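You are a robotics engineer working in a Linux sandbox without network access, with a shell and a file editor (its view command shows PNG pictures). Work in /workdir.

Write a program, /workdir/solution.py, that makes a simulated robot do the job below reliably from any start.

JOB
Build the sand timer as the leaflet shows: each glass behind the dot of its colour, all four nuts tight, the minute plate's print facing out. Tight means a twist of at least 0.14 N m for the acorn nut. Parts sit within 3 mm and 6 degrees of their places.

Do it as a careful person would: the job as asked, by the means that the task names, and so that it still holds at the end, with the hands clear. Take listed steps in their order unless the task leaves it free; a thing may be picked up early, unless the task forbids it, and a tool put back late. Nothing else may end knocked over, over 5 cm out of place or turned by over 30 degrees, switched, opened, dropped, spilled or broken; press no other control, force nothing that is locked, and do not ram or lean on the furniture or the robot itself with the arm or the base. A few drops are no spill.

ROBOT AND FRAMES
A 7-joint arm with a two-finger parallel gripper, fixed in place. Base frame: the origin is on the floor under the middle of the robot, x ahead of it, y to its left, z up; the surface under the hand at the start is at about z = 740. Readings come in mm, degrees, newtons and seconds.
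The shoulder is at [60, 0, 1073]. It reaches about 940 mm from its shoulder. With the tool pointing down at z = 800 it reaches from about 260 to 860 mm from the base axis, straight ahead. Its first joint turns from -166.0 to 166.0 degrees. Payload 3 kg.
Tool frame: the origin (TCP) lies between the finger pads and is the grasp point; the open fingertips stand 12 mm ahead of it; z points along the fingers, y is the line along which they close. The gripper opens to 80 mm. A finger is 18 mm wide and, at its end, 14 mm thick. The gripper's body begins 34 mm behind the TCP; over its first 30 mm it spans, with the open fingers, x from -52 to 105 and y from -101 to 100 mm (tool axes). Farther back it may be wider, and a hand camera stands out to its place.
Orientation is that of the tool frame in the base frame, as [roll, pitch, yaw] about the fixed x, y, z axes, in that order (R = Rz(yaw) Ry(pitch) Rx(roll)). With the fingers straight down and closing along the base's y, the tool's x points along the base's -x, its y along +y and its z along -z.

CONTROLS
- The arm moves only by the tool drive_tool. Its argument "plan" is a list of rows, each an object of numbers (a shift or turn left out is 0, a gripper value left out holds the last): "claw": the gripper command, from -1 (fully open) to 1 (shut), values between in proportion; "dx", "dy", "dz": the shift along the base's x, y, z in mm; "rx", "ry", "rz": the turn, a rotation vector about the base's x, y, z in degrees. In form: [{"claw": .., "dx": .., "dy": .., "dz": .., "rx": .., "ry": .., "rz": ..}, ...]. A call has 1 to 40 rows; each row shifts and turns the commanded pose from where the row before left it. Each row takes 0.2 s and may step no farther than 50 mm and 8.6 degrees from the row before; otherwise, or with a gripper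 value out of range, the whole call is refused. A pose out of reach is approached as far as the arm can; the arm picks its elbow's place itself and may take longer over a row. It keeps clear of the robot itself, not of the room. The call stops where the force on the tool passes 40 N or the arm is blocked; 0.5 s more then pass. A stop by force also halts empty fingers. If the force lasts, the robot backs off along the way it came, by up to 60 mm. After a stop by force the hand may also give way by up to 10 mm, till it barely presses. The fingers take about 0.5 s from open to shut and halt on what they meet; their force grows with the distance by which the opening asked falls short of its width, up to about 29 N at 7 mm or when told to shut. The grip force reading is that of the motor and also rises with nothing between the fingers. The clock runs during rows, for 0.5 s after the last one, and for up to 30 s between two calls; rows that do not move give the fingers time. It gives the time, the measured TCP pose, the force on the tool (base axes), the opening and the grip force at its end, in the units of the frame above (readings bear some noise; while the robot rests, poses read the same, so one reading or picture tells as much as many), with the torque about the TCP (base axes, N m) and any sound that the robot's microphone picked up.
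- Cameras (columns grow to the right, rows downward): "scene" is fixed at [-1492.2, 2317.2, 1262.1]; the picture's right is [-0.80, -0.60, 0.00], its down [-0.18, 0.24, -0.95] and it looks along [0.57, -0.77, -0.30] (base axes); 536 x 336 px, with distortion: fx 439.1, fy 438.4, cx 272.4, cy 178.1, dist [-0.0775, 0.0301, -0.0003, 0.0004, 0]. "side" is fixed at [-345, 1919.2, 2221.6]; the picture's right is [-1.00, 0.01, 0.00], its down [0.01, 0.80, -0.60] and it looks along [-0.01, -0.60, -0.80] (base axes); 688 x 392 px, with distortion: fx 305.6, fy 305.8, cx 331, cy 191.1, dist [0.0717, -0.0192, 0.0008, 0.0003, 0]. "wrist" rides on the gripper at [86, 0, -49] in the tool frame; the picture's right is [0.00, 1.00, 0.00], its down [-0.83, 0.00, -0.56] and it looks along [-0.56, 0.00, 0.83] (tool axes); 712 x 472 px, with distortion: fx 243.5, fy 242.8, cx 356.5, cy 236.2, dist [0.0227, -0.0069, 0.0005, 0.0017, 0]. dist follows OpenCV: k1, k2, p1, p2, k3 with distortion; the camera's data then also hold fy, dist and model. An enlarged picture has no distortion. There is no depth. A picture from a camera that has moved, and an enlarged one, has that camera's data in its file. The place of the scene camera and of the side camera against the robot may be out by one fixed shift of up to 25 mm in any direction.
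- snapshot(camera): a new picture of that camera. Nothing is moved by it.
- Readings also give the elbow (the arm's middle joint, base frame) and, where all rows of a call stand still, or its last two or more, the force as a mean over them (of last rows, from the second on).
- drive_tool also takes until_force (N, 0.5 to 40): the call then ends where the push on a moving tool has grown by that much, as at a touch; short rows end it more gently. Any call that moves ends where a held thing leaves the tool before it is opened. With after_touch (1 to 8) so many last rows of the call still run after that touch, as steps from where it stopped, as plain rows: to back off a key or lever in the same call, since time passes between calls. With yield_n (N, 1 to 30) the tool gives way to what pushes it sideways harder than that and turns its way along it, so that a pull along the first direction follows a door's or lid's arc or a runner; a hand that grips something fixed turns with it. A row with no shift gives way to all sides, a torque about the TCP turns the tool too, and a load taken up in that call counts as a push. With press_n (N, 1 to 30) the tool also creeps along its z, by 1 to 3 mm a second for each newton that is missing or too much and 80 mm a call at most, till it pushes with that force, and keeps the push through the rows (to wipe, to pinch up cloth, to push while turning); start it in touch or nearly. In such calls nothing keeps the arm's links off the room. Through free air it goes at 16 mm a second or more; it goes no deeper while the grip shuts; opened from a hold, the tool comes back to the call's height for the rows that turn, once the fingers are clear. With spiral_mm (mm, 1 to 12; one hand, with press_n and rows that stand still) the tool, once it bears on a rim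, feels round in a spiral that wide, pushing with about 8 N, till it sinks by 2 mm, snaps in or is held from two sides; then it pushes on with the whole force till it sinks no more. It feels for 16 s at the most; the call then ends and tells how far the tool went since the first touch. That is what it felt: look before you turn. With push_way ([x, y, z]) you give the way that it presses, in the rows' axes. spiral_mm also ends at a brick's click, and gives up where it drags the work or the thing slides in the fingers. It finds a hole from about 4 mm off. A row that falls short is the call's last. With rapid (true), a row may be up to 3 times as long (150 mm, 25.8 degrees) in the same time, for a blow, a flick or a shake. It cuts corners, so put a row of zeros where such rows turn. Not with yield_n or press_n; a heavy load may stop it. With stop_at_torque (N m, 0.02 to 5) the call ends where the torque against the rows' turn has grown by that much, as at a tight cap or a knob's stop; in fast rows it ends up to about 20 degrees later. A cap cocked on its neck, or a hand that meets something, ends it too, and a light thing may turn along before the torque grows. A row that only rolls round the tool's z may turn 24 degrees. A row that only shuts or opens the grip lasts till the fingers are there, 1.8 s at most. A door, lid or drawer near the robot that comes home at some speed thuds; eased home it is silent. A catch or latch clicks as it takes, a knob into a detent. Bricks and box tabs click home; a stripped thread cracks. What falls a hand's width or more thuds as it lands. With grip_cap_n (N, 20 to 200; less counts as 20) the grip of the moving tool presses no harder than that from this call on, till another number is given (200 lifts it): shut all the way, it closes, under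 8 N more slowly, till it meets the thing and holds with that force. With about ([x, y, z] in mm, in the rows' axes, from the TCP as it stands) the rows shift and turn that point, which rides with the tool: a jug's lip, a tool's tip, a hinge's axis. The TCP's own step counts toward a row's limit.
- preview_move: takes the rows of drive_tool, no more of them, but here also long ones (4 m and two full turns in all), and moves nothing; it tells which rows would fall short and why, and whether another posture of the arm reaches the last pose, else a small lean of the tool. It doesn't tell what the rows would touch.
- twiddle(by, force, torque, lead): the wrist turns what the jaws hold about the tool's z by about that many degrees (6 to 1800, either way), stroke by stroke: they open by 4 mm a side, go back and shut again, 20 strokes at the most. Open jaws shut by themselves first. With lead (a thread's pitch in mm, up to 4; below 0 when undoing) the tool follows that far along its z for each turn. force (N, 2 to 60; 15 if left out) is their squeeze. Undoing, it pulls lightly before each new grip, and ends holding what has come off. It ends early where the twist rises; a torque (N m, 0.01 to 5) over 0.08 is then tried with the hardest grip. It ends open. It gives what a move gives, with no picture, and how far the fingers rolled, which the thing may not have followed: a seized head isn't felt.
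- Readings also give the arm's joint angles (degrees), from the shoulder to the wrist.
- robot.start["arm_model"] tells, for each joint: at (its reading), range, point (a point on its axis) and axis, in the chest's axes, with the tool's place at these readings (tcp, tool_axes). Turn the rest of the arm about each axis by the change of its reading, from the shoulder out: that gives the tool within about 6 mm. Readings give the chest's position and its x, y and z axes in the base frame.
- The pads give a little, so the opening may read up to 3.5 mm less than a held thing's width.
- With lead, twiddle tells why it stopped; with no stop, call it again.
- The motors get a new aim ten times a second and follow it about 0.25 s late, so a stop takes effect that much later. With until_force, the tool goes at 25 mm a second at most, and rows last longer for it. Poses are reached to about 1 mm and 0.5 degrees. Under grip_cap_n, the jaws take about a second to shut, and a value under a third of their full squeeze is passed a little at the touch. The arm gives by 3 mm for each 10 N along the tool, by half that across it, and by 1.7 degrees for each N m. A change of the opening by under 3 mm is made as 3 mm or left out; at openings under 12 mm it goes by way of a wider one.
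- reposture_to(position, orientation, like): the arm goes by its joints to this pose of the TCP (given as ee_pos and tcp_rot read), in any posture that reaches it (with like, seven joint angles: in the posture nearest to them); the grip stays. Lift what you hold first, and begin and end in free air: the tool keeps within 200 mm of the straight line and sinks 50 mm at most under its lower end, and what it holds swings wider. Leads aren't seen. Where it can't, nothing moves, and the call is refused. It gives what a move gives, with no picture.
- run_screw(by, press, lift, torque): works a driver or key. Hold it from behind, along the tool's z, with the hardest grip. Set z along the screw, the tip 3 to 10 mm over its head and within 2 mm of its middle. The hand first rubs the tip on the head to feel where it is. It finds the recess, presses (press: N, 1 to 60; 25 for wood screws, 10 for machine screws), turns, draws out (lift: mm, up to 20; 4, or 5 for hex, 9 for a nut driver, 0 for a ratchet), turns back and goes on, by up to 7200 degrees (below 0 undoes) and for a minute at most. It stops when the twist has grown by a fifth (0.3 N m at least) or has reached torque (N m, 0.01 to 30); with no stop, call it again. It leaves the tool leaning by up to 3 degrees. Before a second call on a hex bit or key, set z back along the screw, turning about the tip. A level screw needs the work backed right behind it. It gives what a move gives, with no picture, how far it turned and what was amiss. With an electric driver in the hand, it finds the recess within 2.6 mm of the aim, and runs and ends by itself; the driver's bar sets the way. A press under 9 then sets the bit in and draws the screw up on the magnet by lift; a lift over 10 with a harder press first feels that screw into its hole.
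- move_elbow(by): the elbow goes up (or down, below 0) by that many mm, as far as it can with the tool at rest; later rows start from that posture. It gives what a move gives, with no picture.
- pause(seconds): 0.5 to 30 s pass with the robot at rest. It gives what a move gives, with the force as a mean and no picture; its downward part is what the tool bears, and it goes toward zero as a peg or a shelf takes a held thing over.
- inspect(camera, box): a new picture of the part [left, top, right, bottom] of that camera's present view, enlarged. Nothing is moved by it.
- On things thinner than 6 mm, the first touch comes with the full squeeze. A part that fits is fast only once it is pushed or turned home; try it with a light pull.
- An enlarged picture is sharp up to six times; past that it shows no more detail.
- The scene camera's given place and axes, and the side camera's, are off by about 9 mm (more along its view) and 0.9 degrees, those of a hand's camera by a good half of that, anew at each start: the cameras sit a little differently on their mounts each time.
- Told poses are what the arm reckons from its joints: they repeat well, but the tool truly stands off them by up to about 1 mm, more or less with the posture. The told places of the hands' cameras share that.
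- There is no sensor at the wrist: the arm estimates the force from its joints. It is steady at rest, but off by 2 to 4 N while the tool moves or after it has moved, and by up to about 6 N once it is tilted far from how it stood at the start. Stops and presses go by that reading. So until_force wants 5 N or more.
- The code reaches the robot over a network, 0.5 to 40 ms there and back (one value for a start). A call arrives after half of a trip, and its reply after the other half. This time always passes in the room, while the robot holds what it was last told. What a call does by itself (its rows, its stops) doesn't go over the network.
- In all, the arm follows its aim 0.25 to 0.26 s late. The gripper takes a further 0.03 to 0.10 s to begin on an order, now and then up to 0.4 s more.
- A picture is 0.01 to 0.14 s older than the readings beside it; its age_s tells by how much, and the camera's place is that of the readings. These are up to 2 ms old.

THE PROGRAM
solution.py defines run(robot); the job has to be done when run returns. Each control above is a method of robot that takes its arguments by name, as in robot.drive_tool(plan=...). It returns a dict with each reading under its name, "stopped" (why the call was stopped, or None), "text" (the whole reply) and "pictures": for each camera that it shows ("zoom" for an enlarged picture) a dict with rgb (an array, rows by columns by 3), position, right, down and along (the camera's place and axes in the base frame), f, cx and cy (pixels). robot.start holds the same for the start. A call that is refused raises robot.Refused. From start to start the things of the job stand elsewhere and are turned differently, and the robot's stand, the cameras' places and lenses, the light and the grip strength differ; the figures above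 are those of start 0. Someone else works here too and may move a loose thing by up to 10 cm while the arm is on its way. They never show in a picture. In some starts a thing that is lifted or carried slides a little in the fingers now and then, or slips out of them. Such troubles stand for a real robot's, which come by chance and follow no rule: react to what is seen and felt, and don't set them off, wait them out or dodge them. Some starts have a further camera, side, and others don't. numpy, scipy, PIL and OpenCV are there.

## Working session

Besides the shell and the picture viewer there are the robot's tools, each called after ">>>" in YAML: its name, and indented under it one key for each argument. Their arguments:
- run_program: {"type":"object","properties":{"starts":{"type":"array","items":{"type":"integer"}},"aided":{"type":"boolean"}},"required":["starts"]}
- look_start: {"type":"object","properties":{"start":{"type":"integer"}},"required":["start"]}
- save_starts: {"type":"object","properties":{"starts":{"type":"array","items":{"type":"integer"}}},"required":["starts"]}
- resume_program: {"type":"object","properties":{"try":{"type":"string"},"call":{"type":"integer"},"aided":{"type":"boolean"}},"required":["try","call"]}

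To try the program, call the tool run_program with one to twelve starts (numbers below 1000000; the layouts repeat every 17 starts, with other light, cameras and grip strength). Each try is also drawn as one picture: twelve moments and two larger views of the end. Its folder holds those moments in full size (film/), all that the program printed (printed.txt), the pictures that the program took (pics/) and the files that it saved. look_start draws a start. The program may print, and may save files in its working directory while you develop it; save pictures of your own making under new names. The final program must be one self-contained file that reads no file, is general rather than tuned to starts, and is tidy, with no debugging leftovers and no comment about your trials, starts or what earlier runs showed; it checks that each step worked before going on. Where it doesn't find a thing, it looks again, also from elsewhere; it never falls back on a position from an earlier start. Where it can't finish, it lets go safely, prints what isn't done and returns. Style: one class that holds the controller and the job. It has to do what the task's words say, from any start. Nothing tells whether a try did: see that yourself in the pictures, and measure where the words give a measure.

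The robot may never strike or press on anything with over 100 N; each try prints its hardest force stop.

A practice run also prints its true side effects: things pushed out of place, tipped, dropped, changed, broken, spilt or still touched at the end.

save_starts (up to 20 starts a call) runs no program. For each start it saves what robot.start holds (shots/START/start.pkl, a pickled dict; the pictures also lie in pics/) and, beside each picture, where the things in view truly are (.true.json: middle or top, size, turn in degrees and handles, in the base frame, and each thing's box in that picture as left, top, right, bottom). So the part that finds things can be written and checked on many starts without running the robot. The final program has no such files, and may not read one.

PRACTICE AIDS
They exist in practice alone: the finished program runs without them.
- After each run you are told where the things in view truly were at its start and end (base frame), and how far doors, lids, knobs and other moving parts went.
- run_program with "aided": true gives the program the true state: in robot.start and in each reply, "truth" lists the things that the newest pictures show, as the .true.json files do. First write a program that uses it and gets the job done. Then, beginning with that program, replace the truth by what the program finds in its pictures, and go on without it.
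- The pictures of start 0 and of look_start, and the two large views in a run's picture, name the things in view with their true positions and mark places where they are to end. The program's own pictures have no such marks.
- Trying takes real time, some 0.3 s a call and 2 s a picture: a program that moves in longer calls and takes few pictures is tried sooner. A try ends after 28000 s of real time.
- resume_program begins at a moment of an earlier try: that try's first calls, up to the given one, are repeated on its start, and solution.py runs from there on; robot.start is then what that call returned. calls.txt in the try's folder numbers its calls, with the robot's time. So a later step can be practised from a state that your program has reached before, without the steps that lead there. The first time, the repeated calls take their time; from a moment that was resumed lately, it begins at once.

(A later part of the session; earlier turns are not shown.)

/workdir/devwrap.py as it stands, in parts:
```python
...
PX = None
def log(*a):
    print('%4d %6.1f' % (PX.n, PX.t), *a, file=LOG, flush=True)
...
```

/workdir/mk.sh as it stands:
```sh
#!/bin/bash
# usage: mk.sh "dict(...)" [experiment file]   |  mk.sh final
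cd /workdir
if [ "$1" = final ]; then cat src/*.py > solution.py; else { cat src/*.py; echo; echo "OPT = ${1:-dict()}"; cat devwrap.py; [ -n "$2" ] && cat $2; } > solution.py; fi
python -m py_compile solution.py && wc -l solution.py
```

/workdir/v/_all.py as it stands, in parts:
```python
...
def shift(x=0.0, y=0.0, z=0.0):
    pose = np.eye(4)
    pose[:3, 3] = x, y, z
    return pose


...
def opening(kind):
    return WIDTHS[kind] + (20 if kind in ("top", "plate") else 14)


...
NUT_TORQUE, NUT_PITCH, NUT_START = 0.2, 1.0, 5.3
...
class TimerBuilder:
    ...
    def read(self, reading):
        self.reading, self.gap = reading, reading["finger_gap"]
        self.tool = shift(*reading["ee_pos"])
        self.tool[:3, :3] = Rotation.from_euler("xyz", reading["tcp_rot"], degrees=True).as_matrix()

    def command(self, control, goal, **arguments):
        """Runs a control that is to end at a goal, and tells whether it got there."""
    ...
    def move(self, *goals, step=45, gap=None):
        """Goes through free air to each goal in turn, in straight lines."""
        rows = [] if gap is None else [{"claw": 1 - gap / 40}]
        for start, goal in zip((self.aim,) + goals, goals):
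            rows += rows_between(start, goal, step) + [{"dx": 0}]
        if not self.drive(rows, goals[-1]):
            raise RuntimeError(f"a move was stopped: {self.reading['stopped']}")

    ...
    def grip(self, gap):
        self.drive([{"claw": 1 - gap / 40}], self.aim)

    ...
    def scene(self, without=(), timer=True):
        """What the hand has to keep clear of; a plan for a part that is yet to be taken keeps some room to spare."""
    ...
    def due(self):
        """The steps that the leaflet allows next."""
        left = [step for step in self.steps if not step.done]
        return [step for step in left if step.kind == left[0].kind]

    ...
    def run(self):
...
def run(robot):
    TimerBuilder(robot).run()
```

```bash
cd /workdir; cat > exp22.py <<'E'
def experiment(b):
    for s in b.steps:
        if s.kind in ('seat', 'glass', 'cap', 'plate'): s.done = True
    rng = np.random.default_rng(int(abs(PX.start['ee_pos'][0]) * 10))
    left = dict(spindle=2, nut=3, on=False, fresh=True)
    drive, carry, install = b.drive, b.carry, b.install
    def carrying(way, goal):
        left['on'] = goal is way.lifted and not hasattr(b.held, 'again') and left.get(b.held.kind, 0) > 0
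        try: carry(way, goal)
        finally: left['on'] = False
    def dropping(rows, goal, **o):
        if left['on'] and b.held and len(rows) > 6:
            kind = b.held.kind; left[kind] -= 1; left['on'] = False
            P = b.aim[:3, 3] + np.cumsum([[r.get(k, 0) for k in ('dx', 'dy', 'dz')] for r in rows], 0)
            d = KDTree(b.scene().points[:, :2]).query(P[:, :2])[0]
            w = np.where(d < 12, 5., 1.); w[38:] = 0
            k = int(rng.choice(len(rows), p=w / w.sum()))
            rows = [dict(r) for r in rows[:k + 2]]; rows[max(0, k - 1)]['claw'] = 0.1
            b.read(b.robot.drive_tool(plan=rows)); b.aim = b.tool
            log('DROP', kind, 'at', b.tool[:3, 3], 'gap to things %.0f' % d[k], 'base', b.base[:3, 3])
            b.robot.pause(seconds=1)
            b.held, b.surveyed = None, False
            raise RuntimeError(f'the {kind} was dropped on purpose')
        return drive(rows, goal, **o)
    def screw(step):
        b.command(b.robot.twiddle, None, by=360, force=15, torque=NUT_TORQUE, lead=NUT_PITCH)
        b.grip(opening('nut')); b.move(shift(z=35) @ b.aim, step=15)
    confirm = b.confirm
    def confirming(step):
        confirm(step); step.done = True
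    stock = b.take_stock
    def take_stock(views, **a):
        r = stock(views, **a)
        if not r and a.get('again'):
            for t in PX.truth or []:
                if 'nut' in t['name'] or 'spindle' in t['name']: log('   true', t['name'], t.get('centre'), t.get('tilt'))
        return r
    advance = b.advance
    def advancing():
        try: advance()
        except RuntimeError as e:
            if str(e).startswith(('no ', 'there is no way')):
                left['stuck'] = left.get('stuck', 0) + 1
                if left['stuck'] > 1:
                    left['stuck'] = 0
                    if b.due()[0].kind == 'nut' or 'no way' in str(e): print('Stuck:', e); raise SystemExit
                    b.due()[0].done = True; print('Skipped:', e)
            raise
    b.drive, b.carry, b.screw, b.confirm, b.take_stock, b.advance = dropping, carrying, screw, confirming, take_stock, advancing
    b.run()
E
./mk.sh "dict(save=False)" exp22.py
```

```text
2405 solution.py
```

>>> run_program:
  starts: [233,234,235,236,237,238,239,240,241,242,243,244]
  aided: true

```text
start 233: the program ran to its end; ended at 1315 s after 934 calls; force stops 0; side effects: none; picture: runs/040_start233/film.png
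truly, at the start (base frame, mm): timer base middle [610.0, -90.0, 808.0], turned -88.0 degrees; cork seat middle [672.0, 270.0, 750.0], turned -139.0 degrees; blue sand glass middle [592.0, 187.0, 793.0], turned 88.0 degrees; steel cap middle [435.0, 264.0, 753.0], turned -17.0 degrees; cork seat middle [500.0, 428.0, 750.0], turned 173.0 degrees; yellow sand glass middle [589.0, 117.0, 793.0], turned 88.0 degrees; steel cap middle [712.0, 24.0, 753.0], turned 92.0 degrees; cork seat middle [727.0, 164.0, 750.0], turned 140.0 degrees; red sand glass middle [778.0, 395.0, 787.0], turned 78.0 degrees; steel cap middle [497.0, -152.0, 753.0], turned 58.0 degrees; spindle middle [765.0, -300.0, 796.0], turned 84.0 degrees; spindle middle [759.0, -360.0, 796.0], turned 84.0 degrees; spindle middle [752.0, -419.0, 796.0], turned 84.0 degrees; spindle middle [746.0, -479.0, 796.0], turned 84.0 degrees; timer top middle [678.0, -381.0, 764.0], turned -96.0 degrees; minute plate middle [746.0, -86.0, 761.0], turned -83.0 degrees
truly, at the end (base frame, mm): timer base middle [615.0, -92.0, 808.0], turned -86.0 degrees; cork seat middle [672.0, 270.0, 750.0], turned -139.0 degrees; blue sand glass middle [592.0, 187.0, 793.0], turned 88.0 degrees; steel cap middle [435.0, 264.0, 753.0], turned -17.0 degrees; cork seat middle [500.0, 428.0, 750.0], turned 173.0 degrees; yellow sand glass middle [589.0, 117.0, 793.0], turned 88.0 degrees; steel cap middle [712.0, 24.0, 753.0], turned 92.0 degrees; cork seat middle [727.0, 164.0, 750.0], turned 140.0 degrees; red sand glass middle [778.0, 395.0, 787.0], turned 78.0 degrees; steel cap middle [497.0, -152.0, 753.0], turned 58.0 degrees; spindle middle [617.0, -44.0, 802.0], turned 109.0 degrees; spindle middle [592.0, -14.0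, 810.0], turned 107.0 degrees; spindle middle [649.0, -9.0, 810.0], turned 107.0 degrees; spindle middle [661.0, -169.0, 810.0], turned 17.0 degrees; timer top middle [627.0, -91.0, 864.0], turned -85.0 degrees; minute plate middle [746.0, -86.0, 761.0], turned -83.0 degrees
Trouble: the spindle was dropped on purpose
Trouble: the spindle was dropped on purpose
Trouble: the spindle is not where it was
Trouble: no spindle was found
Skipped: no spindle was found
Trouble: no spindle was found
Trouble: the nut was dropped on purpose
Trouble: the nut was dropped on purpose
Trouble: the nut was dropped on purpose
Trouble: no nut was found
Stuck: no nut was found
done 18/19 sim 1315 real 4254 cpu 752

start 234: the program ran to its end; ended at 1152 s after 898 calls; force stops 1, the hardest at 40 N; side effects: none; picture: runs/040_start234/film.png
truly, at the start (base frame, mm): timer base middle [644.0, -8.0, 808.0], turned 57.0 degrees; cork seat middle [418.0, 291.0, 750.0], turned 34.0 degrees; blue sand glass middle [737.0, 319.0, 793.0], turned 91.0 degrees; steel cap middle [597.0, 218.0, 753.0], turned 164.0 degrees; cork seat middle [867.0, 354.0, 750.0], turned 8.0 degrees; yellow sand glass middle [738.0, 249.0, 793.0], turned 91.0 degrees; steel cap middle [667.0, 376.0, 753.0], turned 104.0 degrees; cork seat middle [531.0, 156.0, 750.0], turned 90.0 degrees; red sand glass middle [736.0, 389.0, 793.0], turned 91.0 degrees; steel cap middle [777.0, 155.0, 753.0], turned 18.0 degrees; spindle middle [825.0, -223.0, 796.0], turned 78.0 degrees; spindle middle [812.0, -282.0, 796.0], turned 78.0 degrees; spindle middle [799.0, -340.0, 796.0], turned 78.0 degrees; spindle middle [786.0, -399.0, 796.0], turned 78.0 degrees; timer top middle [730.0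, -294.0, 764.0], turned -102.0 degrees; minute plate middle [839.0, 59.0, 761.0], turned -88.0 degrees
truly, at the end (base frame, mm): timer base middle [641.0, -7.0, 808.0], turned 58.0 degrees; cork seat middle [418.0, 291.0, 750.0], turned 34.0 degrees; blue sand glass middle [737.0, 319.0, 793.0], turned 91.0 degrees; steel cap middle [597.0, 218.0, 753.0], turned 164.0 degrees; cork seat middle [867.0, 354.0, 750.0], turned 8.0 degrees; yellow sand glass middle [738.0, 249.0, 793.0], turned 91.0 degrees; steel cap middle [667.0, 376.0, 753.0], turned 104.0 degrees; cork seat middle [531.0, 156.0, 750.0], turned 90.0 degrees; red sand glass middle [736.0, 389.0, 793.0], turned 91.0 degrees; steel cap middle [777.0, 155.0, 753.0], turned 18.0 degrees; spindle middle [650.0, 82.0, 810.0], turned -26.0 degrees; spindle middle [698.0, 52.0, 810.0], turned 68.0 degrees; spindle middle [565.0, -54.0, 810.0], turned 101.0 degrees; spindle middle [613.0, -83.0, 810.0], turned 25.0 degrees; timer top middle [632.0, -1.0, 864.0], turned -122.0 degrees; minute plate middle [839.0, 59.0, 761.0], turned -88.0 degrees
Trouble: the spindle was dropped on purpose
Trouble: the spindle was dropped on purpose
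Trouble: the spindle has slipped out of the fingers
Trouble: the spindle is not where it was
Trouble: the top has slipped out of the fingers
Trouble: the nut was dropped on purpose
Trouble: the nut has slipped out of the fingers
Trouble: the nut has slipped out of the fingers
Trouble: the nut has slipped out of the fingers
Trouble: the nut was dropped on purpose
Trouble: the nut was dropped on purpose
Trouble: a move was stopped: stopped in row 5: the force on the tool passed its limit at 40 N (the readings are from after the stop); the commanded pose is now the measured one
Not done: nut, nut, nut, nut.
done 15/19 sim 1152 real 3274 cpu 478

start 235: the program ran to its end; ended at 1029 s after 735 calls; force stops 0; side effects: none; picture: runs/040_start235/film.png
truly, at the start (base frame, mm): timer base middle [627.0, 82.0, 808.0], turned 74.0 degrees; cork seat middle [583.0, 319.0, 750.0], turned 136.0 degrees; blue sand glass middle [696.0, 379.0, 793.0], turned 114.0 degrees; steel cap middle [463.0, 521.0, 753.0], turned -59.0 degrees; cork seat middle [492.0, 377.0, 750.0], turned 174.0 degrees; yellow sand glass middle [724.0, 315.0, 793.0], turned 114.0 degrees; steel cap middle [819.0, 364.0, 753.0], turned -135.0 degrees; cork seat middle [759.0, 162.0, 750.0], turned 49.0 degrees; red sand glass middle [667.0, 443.0, 793.0], turned 114.0 degrees; steel cap middle [432.0, 123.0, 753.0], turned 142.0 degrees; spindle middle [732.0, -190.0, 796.0], turned 92.0 degrees; spindle middle [734.0, -249.0, 796.0], turned 92.0 degrees; spindle middle [736.0, -309.0, 796.0], turned 92.0 degrees; spindle middle [737.0, -369.0, 796.0], turned 92.0 degrees; timer top middle [483.0, -228.0, 746.0], turned 89.0 degrees; minute plate middle [766.0, 60.0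, 761.0], turned -73.0 degrees
truly, at the end (base frame, mm): timer base middle [627.0, 82.0, 808.0], turned 74.0 degrees; cork seat middle [583.0, 319.0, 750.0], turned 136.0 degrees; blue sand glass middle [696.0, 379.0, 793.0], turned 114.0 degrees; steel cap middle [463.0, 521.0, 753.0], turned -59.0 degrees; cork seat middle [492.0, 377.0, 750.0], turned 174.0 degrees; yellow sand glass middle [724.0, 315.0, 793.0], turned 114.0 degrees; steel cap middle [819.0, 364.0, 753.0], turned -135.0 degrees; cork seat middle [759.0, 162.0, 750.0], turned 49.0 degrees; red sand glass middle [667.0, 443.0, 793.0], turned 114.0 degrees; steel cap middle [432.0, 123.0, 753.0], turned 142.0 degrees; spindle middle [441.0, 240.0, 788.0], turned 156.0 degrees; spindle middle [567.0, 15.0, 810.0], turned 116.0 degrees; spindle middle [426.0, 232.0, 788.0], turned 84.0 degrees; spindle middle [621.0, 1.0, 810.0], turned 116.0 degrees; timer top middle [483.0, -228.0, 746.0], turned 89.0 degrees; minute plate middle [766.0, 60.0, 761.0], turned -73.0 degrees
Trouble: the spindle was dropped on purpose
Trouble: the spindle was dropped on purpose
Trouble: the hand met something at the spindle
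Trouble: the hand met something at the spindle
Trouble: the hand met something at the spindle
Trouble: the hand met something at the spindle
Trouble: the hand met something at the spindle
Trouble: the hand met something at the spindle
Trouble: the hand met something at the spindle
Not done: spindle, spindle, top, nut, nut, nut, nut.
done 12/19 sim 1029 real 4488 cpu 1025

start 236: the program ran to its end; ended at 2306 s after 1573 calls; force stops 0; side effects: none; picture: runs/040_start236/film.png
truly, at the start (base frame, mm): timer base middle [458.0, 531.0, 808.0], turned -50.0 degrees; cork seat middle [30.0, 669.0, 750.0], turned -116.0 degrees; blue sand glass middle [257.0, 758.0, 793.0], turned 149.0 degrees; steel cap middle [346.0, 462.0, 753.0], turned 104.0 degrees; yellow sand glass middle [317.0, 722.0, 793.0], turned 149.0 degrees; cork seat middle [394.0, 423.0, 750.0], turned 4.0 degrees; red sand glass middle [198.0, 795.0, 793.0], turned 149.0 degrees; spindle middle [668.0, 491.0, 796.0], turned 139.0 degrees; spindle middle [714.0, 452.0, 796.0], turned 139.0 degrees; spindle middle [759.0, 413.0, 796.0], turned 139.0 degrees; spindle middle [805.0, 374.0, 796.0], turned 139.0 degrees; timer top middle [699.0, 308.0, 763.0], turned -41.0 degrees; minute plate middle [540.0, 614.0, 761.0], turned -63.0 degrees; acorn nut middle [407.0, 336.0, 750.0], turned 121.0 degrees; acorn nut middle [509.0, 218.0, 754.0], turned 106.0 degrees; acorn nut middle [608.0, 226.0, 754.0], turned 152.0 degrees
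truly, at the end (base frame, mm): timer base middle [458.0, 530.0, 808.0], turned -50.0 degrees; cork seat middle [30.0, 669.0, 750.0], turned -116.0 degrees; blue sand glass middle [257.0, 758.0, 793.0], turned 149.0 degrees; steel cap middle [346.0, 462.0, 753.0], turned 104.0 degrees; cork seat middle [469.0, 678.0, 750.0], turned -133.0 degrees; yellow sand glass middle [317.0, 722.0, 793.0], turned 149.0 degrees; steel cap middle [103.0, 692.0, 753.0], turned -130.0 degrees; cork seat middle [394.0, 423.0, 750.0], turned 4.0 degrees; red sand glass middle [198.0, 795.0, 793.0], turned 149.0 degrees; steel cap middle [338.0, 627.0, 753.0], turned 28.0 degrees; spindle middle [557.0, 496.0, 810.0], turned 148.0 degrees; spindle middle [540.0, 494.0, 810.0], turned -127.0 degrees; spindle middle [394.0, 581.0, 810.0], turned 171.0 degrees; spindle middle [497.0, 459.0, 810.0], turned 90.0 degrees; timer top middle [467.0, 538.0, 864.0], turned -50.0 degrees; minute plate middle [540.0, 614.0, 761.0], turned -63.0 degrees
Trouble: the spindle was dropped on purpose
Trouble: the spindle was dropped on purpose
Trouble: the spindle does not go in
Trouble: the spindle does not go in
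Trouble: the spindle does not go in
Trouble: no spindle was found
Skipped: no spindle was found
Trouble: no spindle was found
Trouble: the nut was dropped on purpose
Trouble: the nut was dropped on purpose
Trouble: the nut was dropped on purpose
Trouble: there is no way to fit a nut
The sand timer is built.
done 19/19 sim 2306 real 6243 cpu 1449

start 237: the program ran to its end; ended at 1363 s after 923 calls; force stops 1, the hardest at 40 N; side effects: none; picture: runs/040_start237/film.png
truly, at the start (base frame, mm): timer base middle [448.0, 134.0, 808.0], turned -56.0 degrees; cork seat middle [656.0, 42.0, 750.0], turned -90.0 degrees; blue sand glass middle [696.0, 292.0, 793.0], turned 86.0 degrees; steel cap middle [550.0, 364.0, 753.0], turned -142.0 degrees; cork seat middle [855.0, 368.0, 750.0], turned 84.0 degrees; yellow sand glass middle [692.0, 222.0, 793.0], turned 86.0 degrees; steel cap middle [599.0, 45.0, 753.0], turned 110.0 degrees; cork seat middle [682.0, 480.0, 750.0], turned -125.0 degrees; red sand glass middle [701.0, 362.0, 793.0], turned 86.0 degrees; steel cap middle [527.0, 448.0, 753.0], turned -6.0 degrees; spindle middle [759.0, -200.0, 796.0], turned 97.0 degrees; spindle middle [767.0, -260.0, 796.0], turned 97.0 degrees; spindle middle [774.0, -319.0, 796.0], turned 97.0 degrees; spindle middle [781.0, -379.0, 796.0], turned 97.0 degrees; timer top middle [649.0, -51.0, 746.0], turned 176.0 degrees; minute plate middle [787.0, 7.0, 761.0], turned -86.0 degrees
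truly, at the end (base frame, mm): timer base middle [447.0, 133.0, 808.0], turned -57.0 degrees; cork seat middle [663.0, 45.0, 750.0], turned -87.0 degrees; blue sand glass middle [696.0, 292.0, 793.0], turned 86.0 degrees; cork seat middle [855.0, 368.0, 750.0], turned 84.0 degrees; yellow sand glass middle [692.0, 222.0, 793.0], turned 86.0 degrees; cork seat middle [682.0, 480.0, 750.0], turned -125.0 degrees; red sand glass middle [701.0, 362.0, 793.0], turned 86.0 degrees; steel cap middle [527.0, 448.0, 753.0], turned -6.0 degrees; spindle middle [523.0, 87.0, 810.0], turned 53.0 degrees; spindle middle [436.0, 222.0, 810.0], turned -89.0 degrees; spindle middle [477.0, 58.0, 810.0], turned 127.0 degrees; spindle middle [390.0, 192.0, 810.0], turned 170.0 degrees; timer top middle [456.0, 140.0, 864.0], turned -57.0 degrees; minute plate middle [787.0, 7.0, 761.0], turned -86.0 degrees; acorn nut middle [390.0, 191.0, 889.0], turned 145.0 degrees; acorn nut middle [477.0, 57.0, 889.0], turned 125.0 degrees
Trouble: the spindle was dropped on purpose
Trouble: the spindle was dropped on purpose
Trouble: there is no way to fit a spindle
Trouble: the spindle is not where it was
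Trouble: the nut was dropped on purpose
Trouble: the nut was dropped on purpose
Trouble: the nut was dropped on purpose
Trouble: the nut has slipped out of the fingers
The sand timer is built.
done 19/19 sim 1363 real 3411 cpu 422

start 238: the program ran to its end; ended at 1459 s after 1010 calls; force stops 0; side effects: none; picture: runs/040_start238/film.png
truly, at the start (base frame, mm): timer base middle [591.0, -55.0, 808.0], turned 169.0 degrees; cork seat middle [575.0, 134.0, 750.0], turned 60.0 degrees; blue sand glass middle [705.0, 300.0, 793.0], turned 90.0 degrees; steel cap middle [423.0, 133.0, 753.0], turned -48.0 degrees; cork seat middle [870.0, 317.0, 750.0], turned 102.0 degrees; yellow sand glass middle [660.0, 74.0, 787.0], turned 147.0 degrees; steel cap middle [517.0, 261.0, 753.0], turned -25.0 degrees; cork seat middle [791.0, 324.0, 750.0], turned 147.0 degrees; red sand glass middle [705.0, 370.0, 793.0], turned 90.0 degrees; steel cap middle [498.0, 352.0, 753.0], turned -31.0 degrees; spindle middle [752.0, -256.0, 796.0], turned 86.0 degrees; spindle middle [748.0, -316.0, 796.0], turned 86.0 degrees; spindle middle [744.0, -376.0, 796.0], turned 86.0 degrees; spindle middle [740.0, -436.0, 796.0], turned 86.0 degrees; timer top middle [470.0, -298.0, 746.0], turned 94.0 degrees; minute plate middle [750.0, 11.0, 761.0], turned -104.0 degrees
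truly, at the end (base frame, mm): timer base middle [590.0, -33.0, 808.0], turned 169.0 degrees; cork seat middle [575.0, 134.0, 750.0], turned 60.0 degrees; blue sand glass middle [705.0, 300.0, 793.0], turned 90.0 degrees; steel cap middle [423.0, 133.0, 753.0], turned -48.0 degrees; yellow sand glass middle [660.0, 74.0, 787.0], turned 147.0 degrees; steel cap middle [517.0, 261.0, 753.0], turned -25.0 degrees; red sand glass middle [705.0, 370.0, 793.0], turned 90.0 degrees; spindle middle [514.0, -2.0, 810.0], turned 3.0 degrees; spindle middle [661.0, -87.0, 810.0], turned 180.0 degrees; spindle middle [672.0, -32.0, 810.0], turned 108.0 degrees; spindle middle [504.0, -57.0, 810.0], turned 93.0 degrees; timer top middle [587.0, -44.0, 864.0], turned -11.0 degrees; minute plate middle [750.0, 11.0, 761.0], turned -104.0 degrees; acorn nut middle [671.0, -32.0, 889.0], turned -141.0 degrees; acorn nut middle [504.0, -57.0, 889.0], turned 110.0 degrees; acorn nut middle [661.0, -87.0, 889.0], turned -141.0 degrees
Trouble: the spindle was dropped on purpose
Trouble: the spindle was dropped on purpose
Trouble: the nut was dropped on purpose
Trouble: the nut is not where it was
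Trouble: the nut was dropped on purpose
Trouble: the nut was dropped on purpose
Trouble: the base is not where it was
Trouble: the nut has slipped out of the fingers
The sand timer is built.
done 19/19 sim 1459 real 3813 cpu 505

start 239: the program ran to its end; ended at 895 s after 700 calls; force stops 0; side effects: none; picture: runs/040_start239/film.png
truly, at the start (base frame, mm): timer base middle [646.0, 38.0, 808.0], turned -99.0 degrees; cork seat middle [446.0, 65.0, 750.0], turned -165.0 degrees; blue sand glass middle [687.0, 285.0, 793.0], turned 75.0 degrees; steel cap middle [534.0, 192.0, 753.0], turned -13.0 degrees; cork seat middle [458.0, 445.0, 750.0], turned 51.0 degrees; yellow sand glass middle [668.0, 217.0, 793.0], turned 75.0 degrees; steel cap middle [698.0, 462.0, 753.0], turned -86.0 degrees; cork seat middle [501.0, 258.0, 750.0], turned -62.0 degrees; red sand glass middle [705.0, 352.0, 793.0], turned 75.0 degrees; steel cap middle [826.0, 343.0, 753.0], turned -173.0 degrees; spindle middle [747.0, -237.0, 796.0], turned 87.0 degrees; spindle middle [744.0, -297.0, 796.0], turned 87.0 degrees; spindle middle [740.0, -356.0, 796.0], turned 87.0 degrees; spindle middle [737.0, -416.0, 796.0], turned 87.0 degrees; timer top middle [650.0, -353.0, 764.0], turned 90.0 degrees; minute plate middle [763.0, 71.0, 761.0], turned -86.0 degrees
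truly, at the end (base frame, mm): timer base middle [646.0, 38.0, 808.0], turned -99.0 degrees; cork seat middle [446.0, 65.0, 750.0], turned -165.0 degrees; blue sand glass middle [687.0, 285.0, 793.0], turned 75.0 degrees; steel cap middle [534.0, 192.0, 753.0], turned -13.0 degrees; cork seat middle [458.0, 445.0, 750.0], turned 51.0 degrees; yellow sand glass middle [668.0, 217.0, 793.0], turned 75.0 degrees; steel cap middle [698.0, 462.0, 753.0], turned -86.0 degrees; cork seat middle [501.0, 258.0, 750.0], turned -62.0 degrees; red sand glass middle [705.0, 352.0, 793.0], turned 75.0 degrees; steel cap middle [826.0, 343.0, 753.0], turned -173.0 degrees; spindle middle [618.0, -39.0, 810.0], turned 98.0 degrees; spindle middle [674.0, -47.0, 810.0], turned 112.0 degrees; spindle middle [697.0, 111.0, 810.0], turned -131.0 degrees; spindle middle [642.0, 119.0, 810.0], turned 115.0 degrees; timer top middle [658.0, 36.0, 864.0], turned 82.0 degrees; minute plate middle [763.0, 71.0, 761.0], turned -86.0 degrees
Trouble: the spindle was dropped on purpose
Trouble: the spindle was dropped on purpose
Trouble: the nut was dropped on purpose
Trouble: the nut was dropped on purpose
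Trouble: the nut was dropped on purpose
Trouble: no nut was found
Stuck: no nut was found
done 18/19 sim 895 real 1951 cpu 193

start 240: the program ran to its end; ended at 2116 s after 1637 calls; force stops 0; side effects: none; picture: runs/040_start240/film.png
truly, at the start (base frame, mm): timer base middle [656.0, 33.0, 808.0], turned 73.0 degrees; cork seat middle [516.0, 79.0, 750.0], turned 98.0 degrees; blue sand glass middle [687.0, 297.0, 793.0], turned 86.0 degrees; steel cap middle [821.0, 290.0, 753.0], turned 11.0 degrees; cork seat middle [537.0, 353.0, 750.0], turned -41.0 degrees; yellow sand glass middle [681.0, 227.0, 793.0], turned 86.0 degrees; steel cap middle [439.0, 318.0, 753.0], turned -148.0 degrees; cork seat middle [417.0, 94.0, 750.0], turned 4.0 degrees; red sand glass middle [775.0, 475.0, 787.0], turned 25.0 degrees; steel cap middle [818.0, 406.0, 753.0], turned -161.0 degrees; spindle middle [781.0, -175.0, 796.0], turned 79.0 degrees; spindle middle [770.0, -234.0, 796.0], turned 79.0 degrees; spindle middle [758.0, -293.0, 796.0], turned 79.0 degrees; spindle middle [746.0, -352.0, 796.0], turned 79.0 degrees; timer top middle [473.0, -163.0, 746.0], turned 79.0 degrees; minute plate middle [780.0, 50.0, 761.0], turned -90.0 degrees
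truly, at the end (base frame, mm): timer base middle [656.0, 33.0, 808.0], turned 72.0 degrees; cork seat middle [516.0, 79.0, 750.0], turned 98.0 degrees; blue sand glass middle [687.0, 297.0, 793.0], turned 86.0 degrees; steel cap middle [821.0, 290.0, 753.0], turned 11.0 degrees; cork seat middle [537.0, 353.0, 750.0], turned -41.0 degrees; yellow sand glass middle [681.0, 227.0, 793.0], turned 86.0 degrees; steel cap middle [439.0, 318.0, 753.0], turned -148.0 degrees; cork seat middle [417.0, 94.0, 750.0], turned 4.0 degrees; red sand glass middle [775.0, 475.0, 787.0], turned 25.0 degrees; spindle middle [796.0, -72.0, 748.0], turned 32.0 degrees; spindle middle [474.0, 463.0, 788.0], turned 126.0 degrees; spindle middle [651.0, -61.0, 810.0], turned 95.0 degrees; spindle middle [593.0, -32.0, 810.0], turned 114.0 degrees; timer top middle [473.0, -163.0, 746.0], turned 79.0 degrees; minute plate middle [780.0, 50.0, 761.0], turned -90.0 degrees; acorn nut middle [577.0, -155.0, 754.0], turned 102.0 degrees
Trouble: the spindle was dropped on purpose
Trouble: the spindle was dropped on purpose
Trouble: the spindle does not go in
Trouble: the spindle does not go in
Trouble: the spindle does not go in
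Trouble: the spindle does not go in
Trouble: the spindle does not go in
Trouble: the spindle does not go in
Trouble: the spindle does not go in
Trouble: the spindle does not go in
Not done: spindle, spindle, spindle, top, nut, nut, nut, nut.
done 11/19 sim 2116 real 5991 cpu 1264

start 241: the program ran to its end; ended at 1022 s after 747 calls; force stops 4, the hardest at 56 N; side effects: none; picture: runs/040_start241/film.png
truly, at the start (base frame, mm): timer base middle [519.0, 35.0, 808.0], turned -15.0 degrees; cork seat middle [634.0, 387.0, 750.0], turned 111.0 degrees; blue sand glass middle [752.0, 327.0, 793.0], turned 88.0 degrees; steel cap middle [567.0, 282.0, 753.0], turned 61.0 degrees; cork seat middle [442.0, 184.0, 750.0], turned 61.0 degrees; yellow sand glass middle [750.0, 257.0, 793.0], turned 88.0 degrees; steel cap middle [507.0, 404.0, 753.0], turned 117.0 degrees; cork seat middle [512.0, 263.0, 750.0], turned 122.0 degrees; red sand glass middle [754.0, 397.0, 793.0], turned 88.0 degrees; steel cap middle [628.0, 194.0, 753.0], turned -142.0 degrees; spindle middle [791.0, -101.0, 796.0], turned 90.0 degrees; spindle middle [791.0, -161.0, 796.0], turned 90.0 degrees; spindle middle [790.0, -221.0, 796.0], turned 90.0 degrees; spindle middle [790.0, -281.0, 796.0], turned 90.0 degrees; timer top middle [713.0, -191.0, 764.0], turned -90.0 degrees; minute plate middle [759.0, 82.0, 761.0], turned -103.0 degrees
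truly, at the end (base frame, mm): timer base middle [519.0, 35.0, 808.0], turned -15.0 degrees; cork seat middle [634.0, 387.0, 750.0], turned 111.0 degrees; blue sand glass middle [752.0, 327.0, 793.0], turned 88.0 degrees; steel cap middle [567.0, 282.0, 753.0], turned 61.0 degrees; cork seat middle [442.0, 184.0, 750.0], turned 61.0 degrees; yellow sand glass middle [750.0, 257.0, 793.0], turned 88.0 degrees; steel cap middle [507.0, 404.0, 753.0], turned 117.0 degrees; cork seat middle [512.0, 263.0, 750.0], turned 122.0 degrees; red sand glass middle [754.0, 397.0, 793.0], turned 88.0 degrees; spindle middle [452.0, 94.0, 810.0], turned 104.0 degrees; spindle middle [592.0, -2.0, 810.0], turned 106.0 degrees; spindle middle [581.0, 33.0, 919.0], turned -14.0 degrees; spindle middle [437.0, 41.0, 810.0], turned 125.0 degrees; timer top middle [522.0, 46.0, 864.0], turned 165.0 degrees; minute plate middle [759.0, 82.0, 761.0], turned -103.0 degrees; acorn nut middle [614.0, -189.0, 750.0], turned -63.0 degrees
Trouble: the spindle was dropped on purpose
Trouble: the spindle was dropped on purpose
Trouble: no spindle was found
Skipped: no spindle was found
Trouble: no spindle was found
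Trouble: the nut was dropped on purpose
Trouble: the nut was dropped on purpose
Trouble: the nut was dropped on purpose
Trouble: a move was stopped: stopped in row 2: the force on the tool passed its limit at 45 N (the readings are from after the stop); the commanded pose is now the measured one
Trouble: a move was stopped: stopped in row 2: the force on the tool passed its limit at 56 N (the readings are from after the stop); the commanded pose is now the measured one
Trouble: a move was stopped: stopped in row 2: the force on the tool passed its limit at 44 N (the readings are from after the stop); the commanded pose is now the measured one
Trouble: a move was stopped: stopped in row 2: the force on the tool passed its limit at 42 N (the readings are from after the stop); the commanded pose is now the measured one
Not done: nut, nut, nut, nut.
done 15/19 sim 1022 real 4192 cpu 840

start 242: the program ran to its end; ended at 1434 s after 1002 calls; force stops 0; side effects: none; picture: runs/040_start242/film.png
truly, at the start (base frame, mm): timer base middle [596.0, 95.0, 808.0], turned -90.0 degrees; cork seat middle [580.0, 275.0, 750.0], turned -3.0 degrees; blue sand glass middle [725.0, 271.0, 793.0], turned 99.0 degrees; steel cap middle [689.0, 461.0, 753.0], turned -18.0 degrees; cork seat middle [598.0, 514.0, 750.0], turned -179.0 degrees; yellow sand glass middle [735.0, 201.0, 793.0], turned 99.0 degrees; steel cap middle [610.0, 330.0, 753.0], turned -23.0 degrees; cork seat middle [471.0, 112.0, 750.0], turned -6.0 degrees; red sand glass middle [830.0, 437.0, 787.0], turned -12.0 degrees; steel cap middle [402.0, 216.0, 753.0], turned 45.0 degrees; spindle middle [758.0, -162.0, 796.0], turned 80.0 degrees; spindle middle [748.0, -221.0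, 796.0], turned 80.0 degrees; spindle middle [738.0, -280.0, 796.0], turned 80.0 degrees; spindle middle [728.0, -339.0, 796.0], turned 80.0 degrees; timer top middle [639.0, -255.0, 764.0], turned 96.0 degrees; minute plate middle [742.0, 38.0, 761.0], turned -67.0 degrees
truly, at the end (base frame, mm): timer base middle [587.0, 60.0, 808.0], turned -92.0 degrees; cork seat middle [580.0, 275.0, 750.0], turned -3.0 degrees; blue sand glass middle [725.0, 271.0, 793.0], turned 99.0 degrees; steel cap middle [689.0, 461.0, 753.0], turned -18.0 degrees; cork seat middle [598.0, 514.0, 750.0], turned -179.0 degrees; yellow sand glass middle [735.0, 201.0, 793.0], turned 99.0 degrees; steel cap middle [610.0, 330.0, 753.0], turned -23.0 degrees; cork seat middle [471.0, 112.0, 750.0], turned -6.0 degrees; red sand glass middle [830.0, 437.0, 787.0], turned -12.0 degrees; steel cap middle [402.0, 216.0, 753.0], turned 45.0 degrees; spindle middle [633.0, 18.0, 810.0], turned 97.0 degrees; spindle middle [569.0, -19.0, 810.0], turned 75.0 degrees; spindle middle [630.0, 139.0, 810.0], turned 119.0 degrees; spindle middle [574.0, 141.0, 810.0], turned 129.0 degrees; timer top middle [599.0, 61.0, 864.0], turned 88.0 degrees; minute plate middle [742.0, 38.0, 761.0], turned -67.0 degrees
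Trouble: the spindle was dropped on purpose
Trouble: the spindle was dropped on purpose
Trouble: no spindle was found
Skipped: no spindle was found
Trouble: no spindle was found
Trouble: the nut is not where it was
Trouble: the nut was dropped on purpose
Trouble: the nut was dropped on purpose
Trouble: the nut was dropped on purpose
Trouble: the nut can no longer go in this way
Trouble: the nut has slipped out of the fingers
Trouble: the nut can no longer go in this way
Not done: nut, nut, nut, nut.
done 15/19 sim 1434 real 4849 cpu 1045

start 243: the program ran to its end; ended at 1276 s after 983 calls; force stops 0; side effects: none; picture: runs/040_start243/film.png
truly, at the start (base frame, mm): timer base middle [587.0, 99.0, 808.0], turned 159.0 degrees; cork seat middle [728.0, 553.0, 750.0], turned 177.0 degrees; blue sand glass middle [634.0, 455.0, 793.0], turned 80.0 degrees; steel cap middle [526.0, 394.0, 753.0], turned -176.0 degrees; cork seat middle [751.0, 294.0, 750.0], turned -4.0 degrees; yellow sand glass middle [673.0, 234.0, 787.0], turned 53.0 degrees; steel cap middle [581.0, 278.0, 753.0], turned 100.0 degrees; cork seat middle [775.0, 468.0, 750.0], turned -93.0 degrees; red sand glass middle [646.0, 524.0, 793.0], turned 80.0 degrees; steel cap middle [477.0, 333.0, 753.0], turned 60.0 degrees; spindle middle [804.0, -136.0, 796.0], turned 94.0 degrees; spindle middle [809.0, -196.0, 796.0], turned 94.0 degrees; spindle middle [813.0, -256.0, 796.0], turned 94.0 degrees; spindle middle [818.0, -316.0, 796.0], turned 94.0 degrees; timer top middle [467.0, -255.0, 746.0], turned -76.0 degrees; minute plate middle [760.0, 120.0, 761.0], turned -85.0 degrees
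truly, at the end (base frame, mm): timer base middle [587.0, 99.0, 808.0], turned 159.0 degrees; cork seat middle [728.0, 553.0, 750.0], turned 177.0 degrees; blue sand glass middle [634.0, 455.0, 793.0], turned 80.0 degrees; steel cap middle [526.0, 394.0, 753.0], turned -176.0 degrees; cork seat middle [751.0, 294.0, 750.0], turned -4.0 degrees; yellow sand glass middle [673.0, 234.0, 787.0], turned 53.0 degrees; steel cap middle [581.0, 278.0, 753.0], turned 100.0 degrees; cork seat middle [775.0, 468.0, 750.0], turned -93.0 degrees; red sand glass middle [646.0, 524.0, 793.0], turned 80.0 degrees; steel cap middle [477.0, 333.0, 753.0], turned 60.0 degrees; spindle middle [655.0, 24.0, 810.0], turned 113.0 degrees; spindle middle [809.0, -196.0, 796.0], turned 94.0 degrees; spindle middle [332.0, 262.0, 788.0], turned 162.0 degrees; spindle middle [818.0, -316.0, 796.0], turned 94.0 degrees; timer top middle [467.0, -255.0, 746.0], turned -76.0 degrees; minute plate middle [760.0, 120.0, 761.0], turned -85.0 degrees
Trouble: the spindle was dropped on purpose
Trouble: the spindle was dropped on purpose
Trouble: the spindle does not go in
Trouble: the spindle does not go in
Trouble: the spindle does not go in
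Trouble: the spindle does not go in
Not done: spindle, spindle, spindle, spindle, top, nut, nut, nut, nut.
done 10/19 sim 1276 real 4498 cpu 868

start 244: the program ran to its end; ended at 1379 s after 949 calls; force stops 0; side effects: none; picture: runs/040_start244/film.png
truly, at the start (base frame, mm): timer base middle [656.0, 7.0, 808.0], turned 104.0 degrees; cork seat middle [758.0, 175.0, 750.0], turned 138.0 degrees; blue sand glass middle [654.0, 347.0, 793.0], turned 94.0 degrees; steel cap middle [659.0, 195.0, 753.0], turned 18.0 degrees; cork seat middle [522.0, 325.0, 750.0], turned 24.0 degrees; yellow sand glass middle [659.0, 277.0, 793.0], turned 94.0 degrees; steel cap middle [422.0, 252.0, 753.0], turned 0.0 degrees; cork seat middle [536.0, 176.0, 750.0], turned 161.0 degrees; red sand glass middle [746.0, 412.0, 787.0], turned -155.0 degrees; steel cap middle [495.0, 101.0, 753.0], turned 103.0 degrees; spindle middle [754.0, -180.0, 796.0], turned 97.0 degrees; spindle middle [761.0, -239.0, 796.0], turned 97.0 degrees; spindle middle [768.0, -299.0, 796.0], turned 97.0 degrees; spindle middle [775.0, -358.0, 796.0], turned 97.0 degrees; timer top middle [687.0, -278.0, 764.0], turned -83.0 degrees; minute plate middle [780.0, 50.0, 761.0], turned -90.0 degrees
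truly, at the end (base frame, mm): timer base middle [656.0, 7.0, 808.0], turned 104.0 degrees; cork seat middle [758.0, 175.0, 750.0], turned 138.0 degrees; blue sand glass middle [654.0, 347.0, 793.0], turned 94.0 degrees; steel cap middle [659.0, 195.0, 753.0], turned 18.0 degrees; cork seat middle [522.0, 325.0, 750.0], turned 24.0 degrees; yellow sand glass middle [659.0, 277.0, 793.0], turned 94.0 degrees; steel cap middle [422.0, 252.0, 753.0], turned 0.0 degrees; cork seat middle [536.0, 176.0, 750.0], turned 161.0 degrees; red sand glass middle [746.0, 412.0, 787.0], turned -155.0 degrees; steel cap middle [495.0, 101.0, 753.0], turned 103.0 degrees; spindle middle [671.0, 36.0, 810.0], turned 124.0 degrees; spindle middle [597.0, 75.0, 810.0], turned 125.0 degrees; spindle middle [652.0, 88.0, 810.0], turned 165.0 degrees; spindle middle [637.0, -81.0, 810.0], turned 111.0 degrees; timer top middle [645.0, 5.0, 864.0], turned -76.0 degrees; minute plate middle [780.0, 50.0, 761.0], turned -90.0 degrees
Trouble: the spindle was dropped on purpose
Trouble: the spindle was dropped on purpose
Trouble: no spindle was found
Skipped: no spindle was found
Trouble: no spindle was found
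Trouble: the nut was dropped on purpose
Trouble: the nut was dropped on purpose
Trouble: the nut has slipped out of the fingers
Trouble: the nut was dropped on purpose
Not done: nut, nut, nut, nut.
done 15/19 sim 1379 real 4477 cpu 865
```

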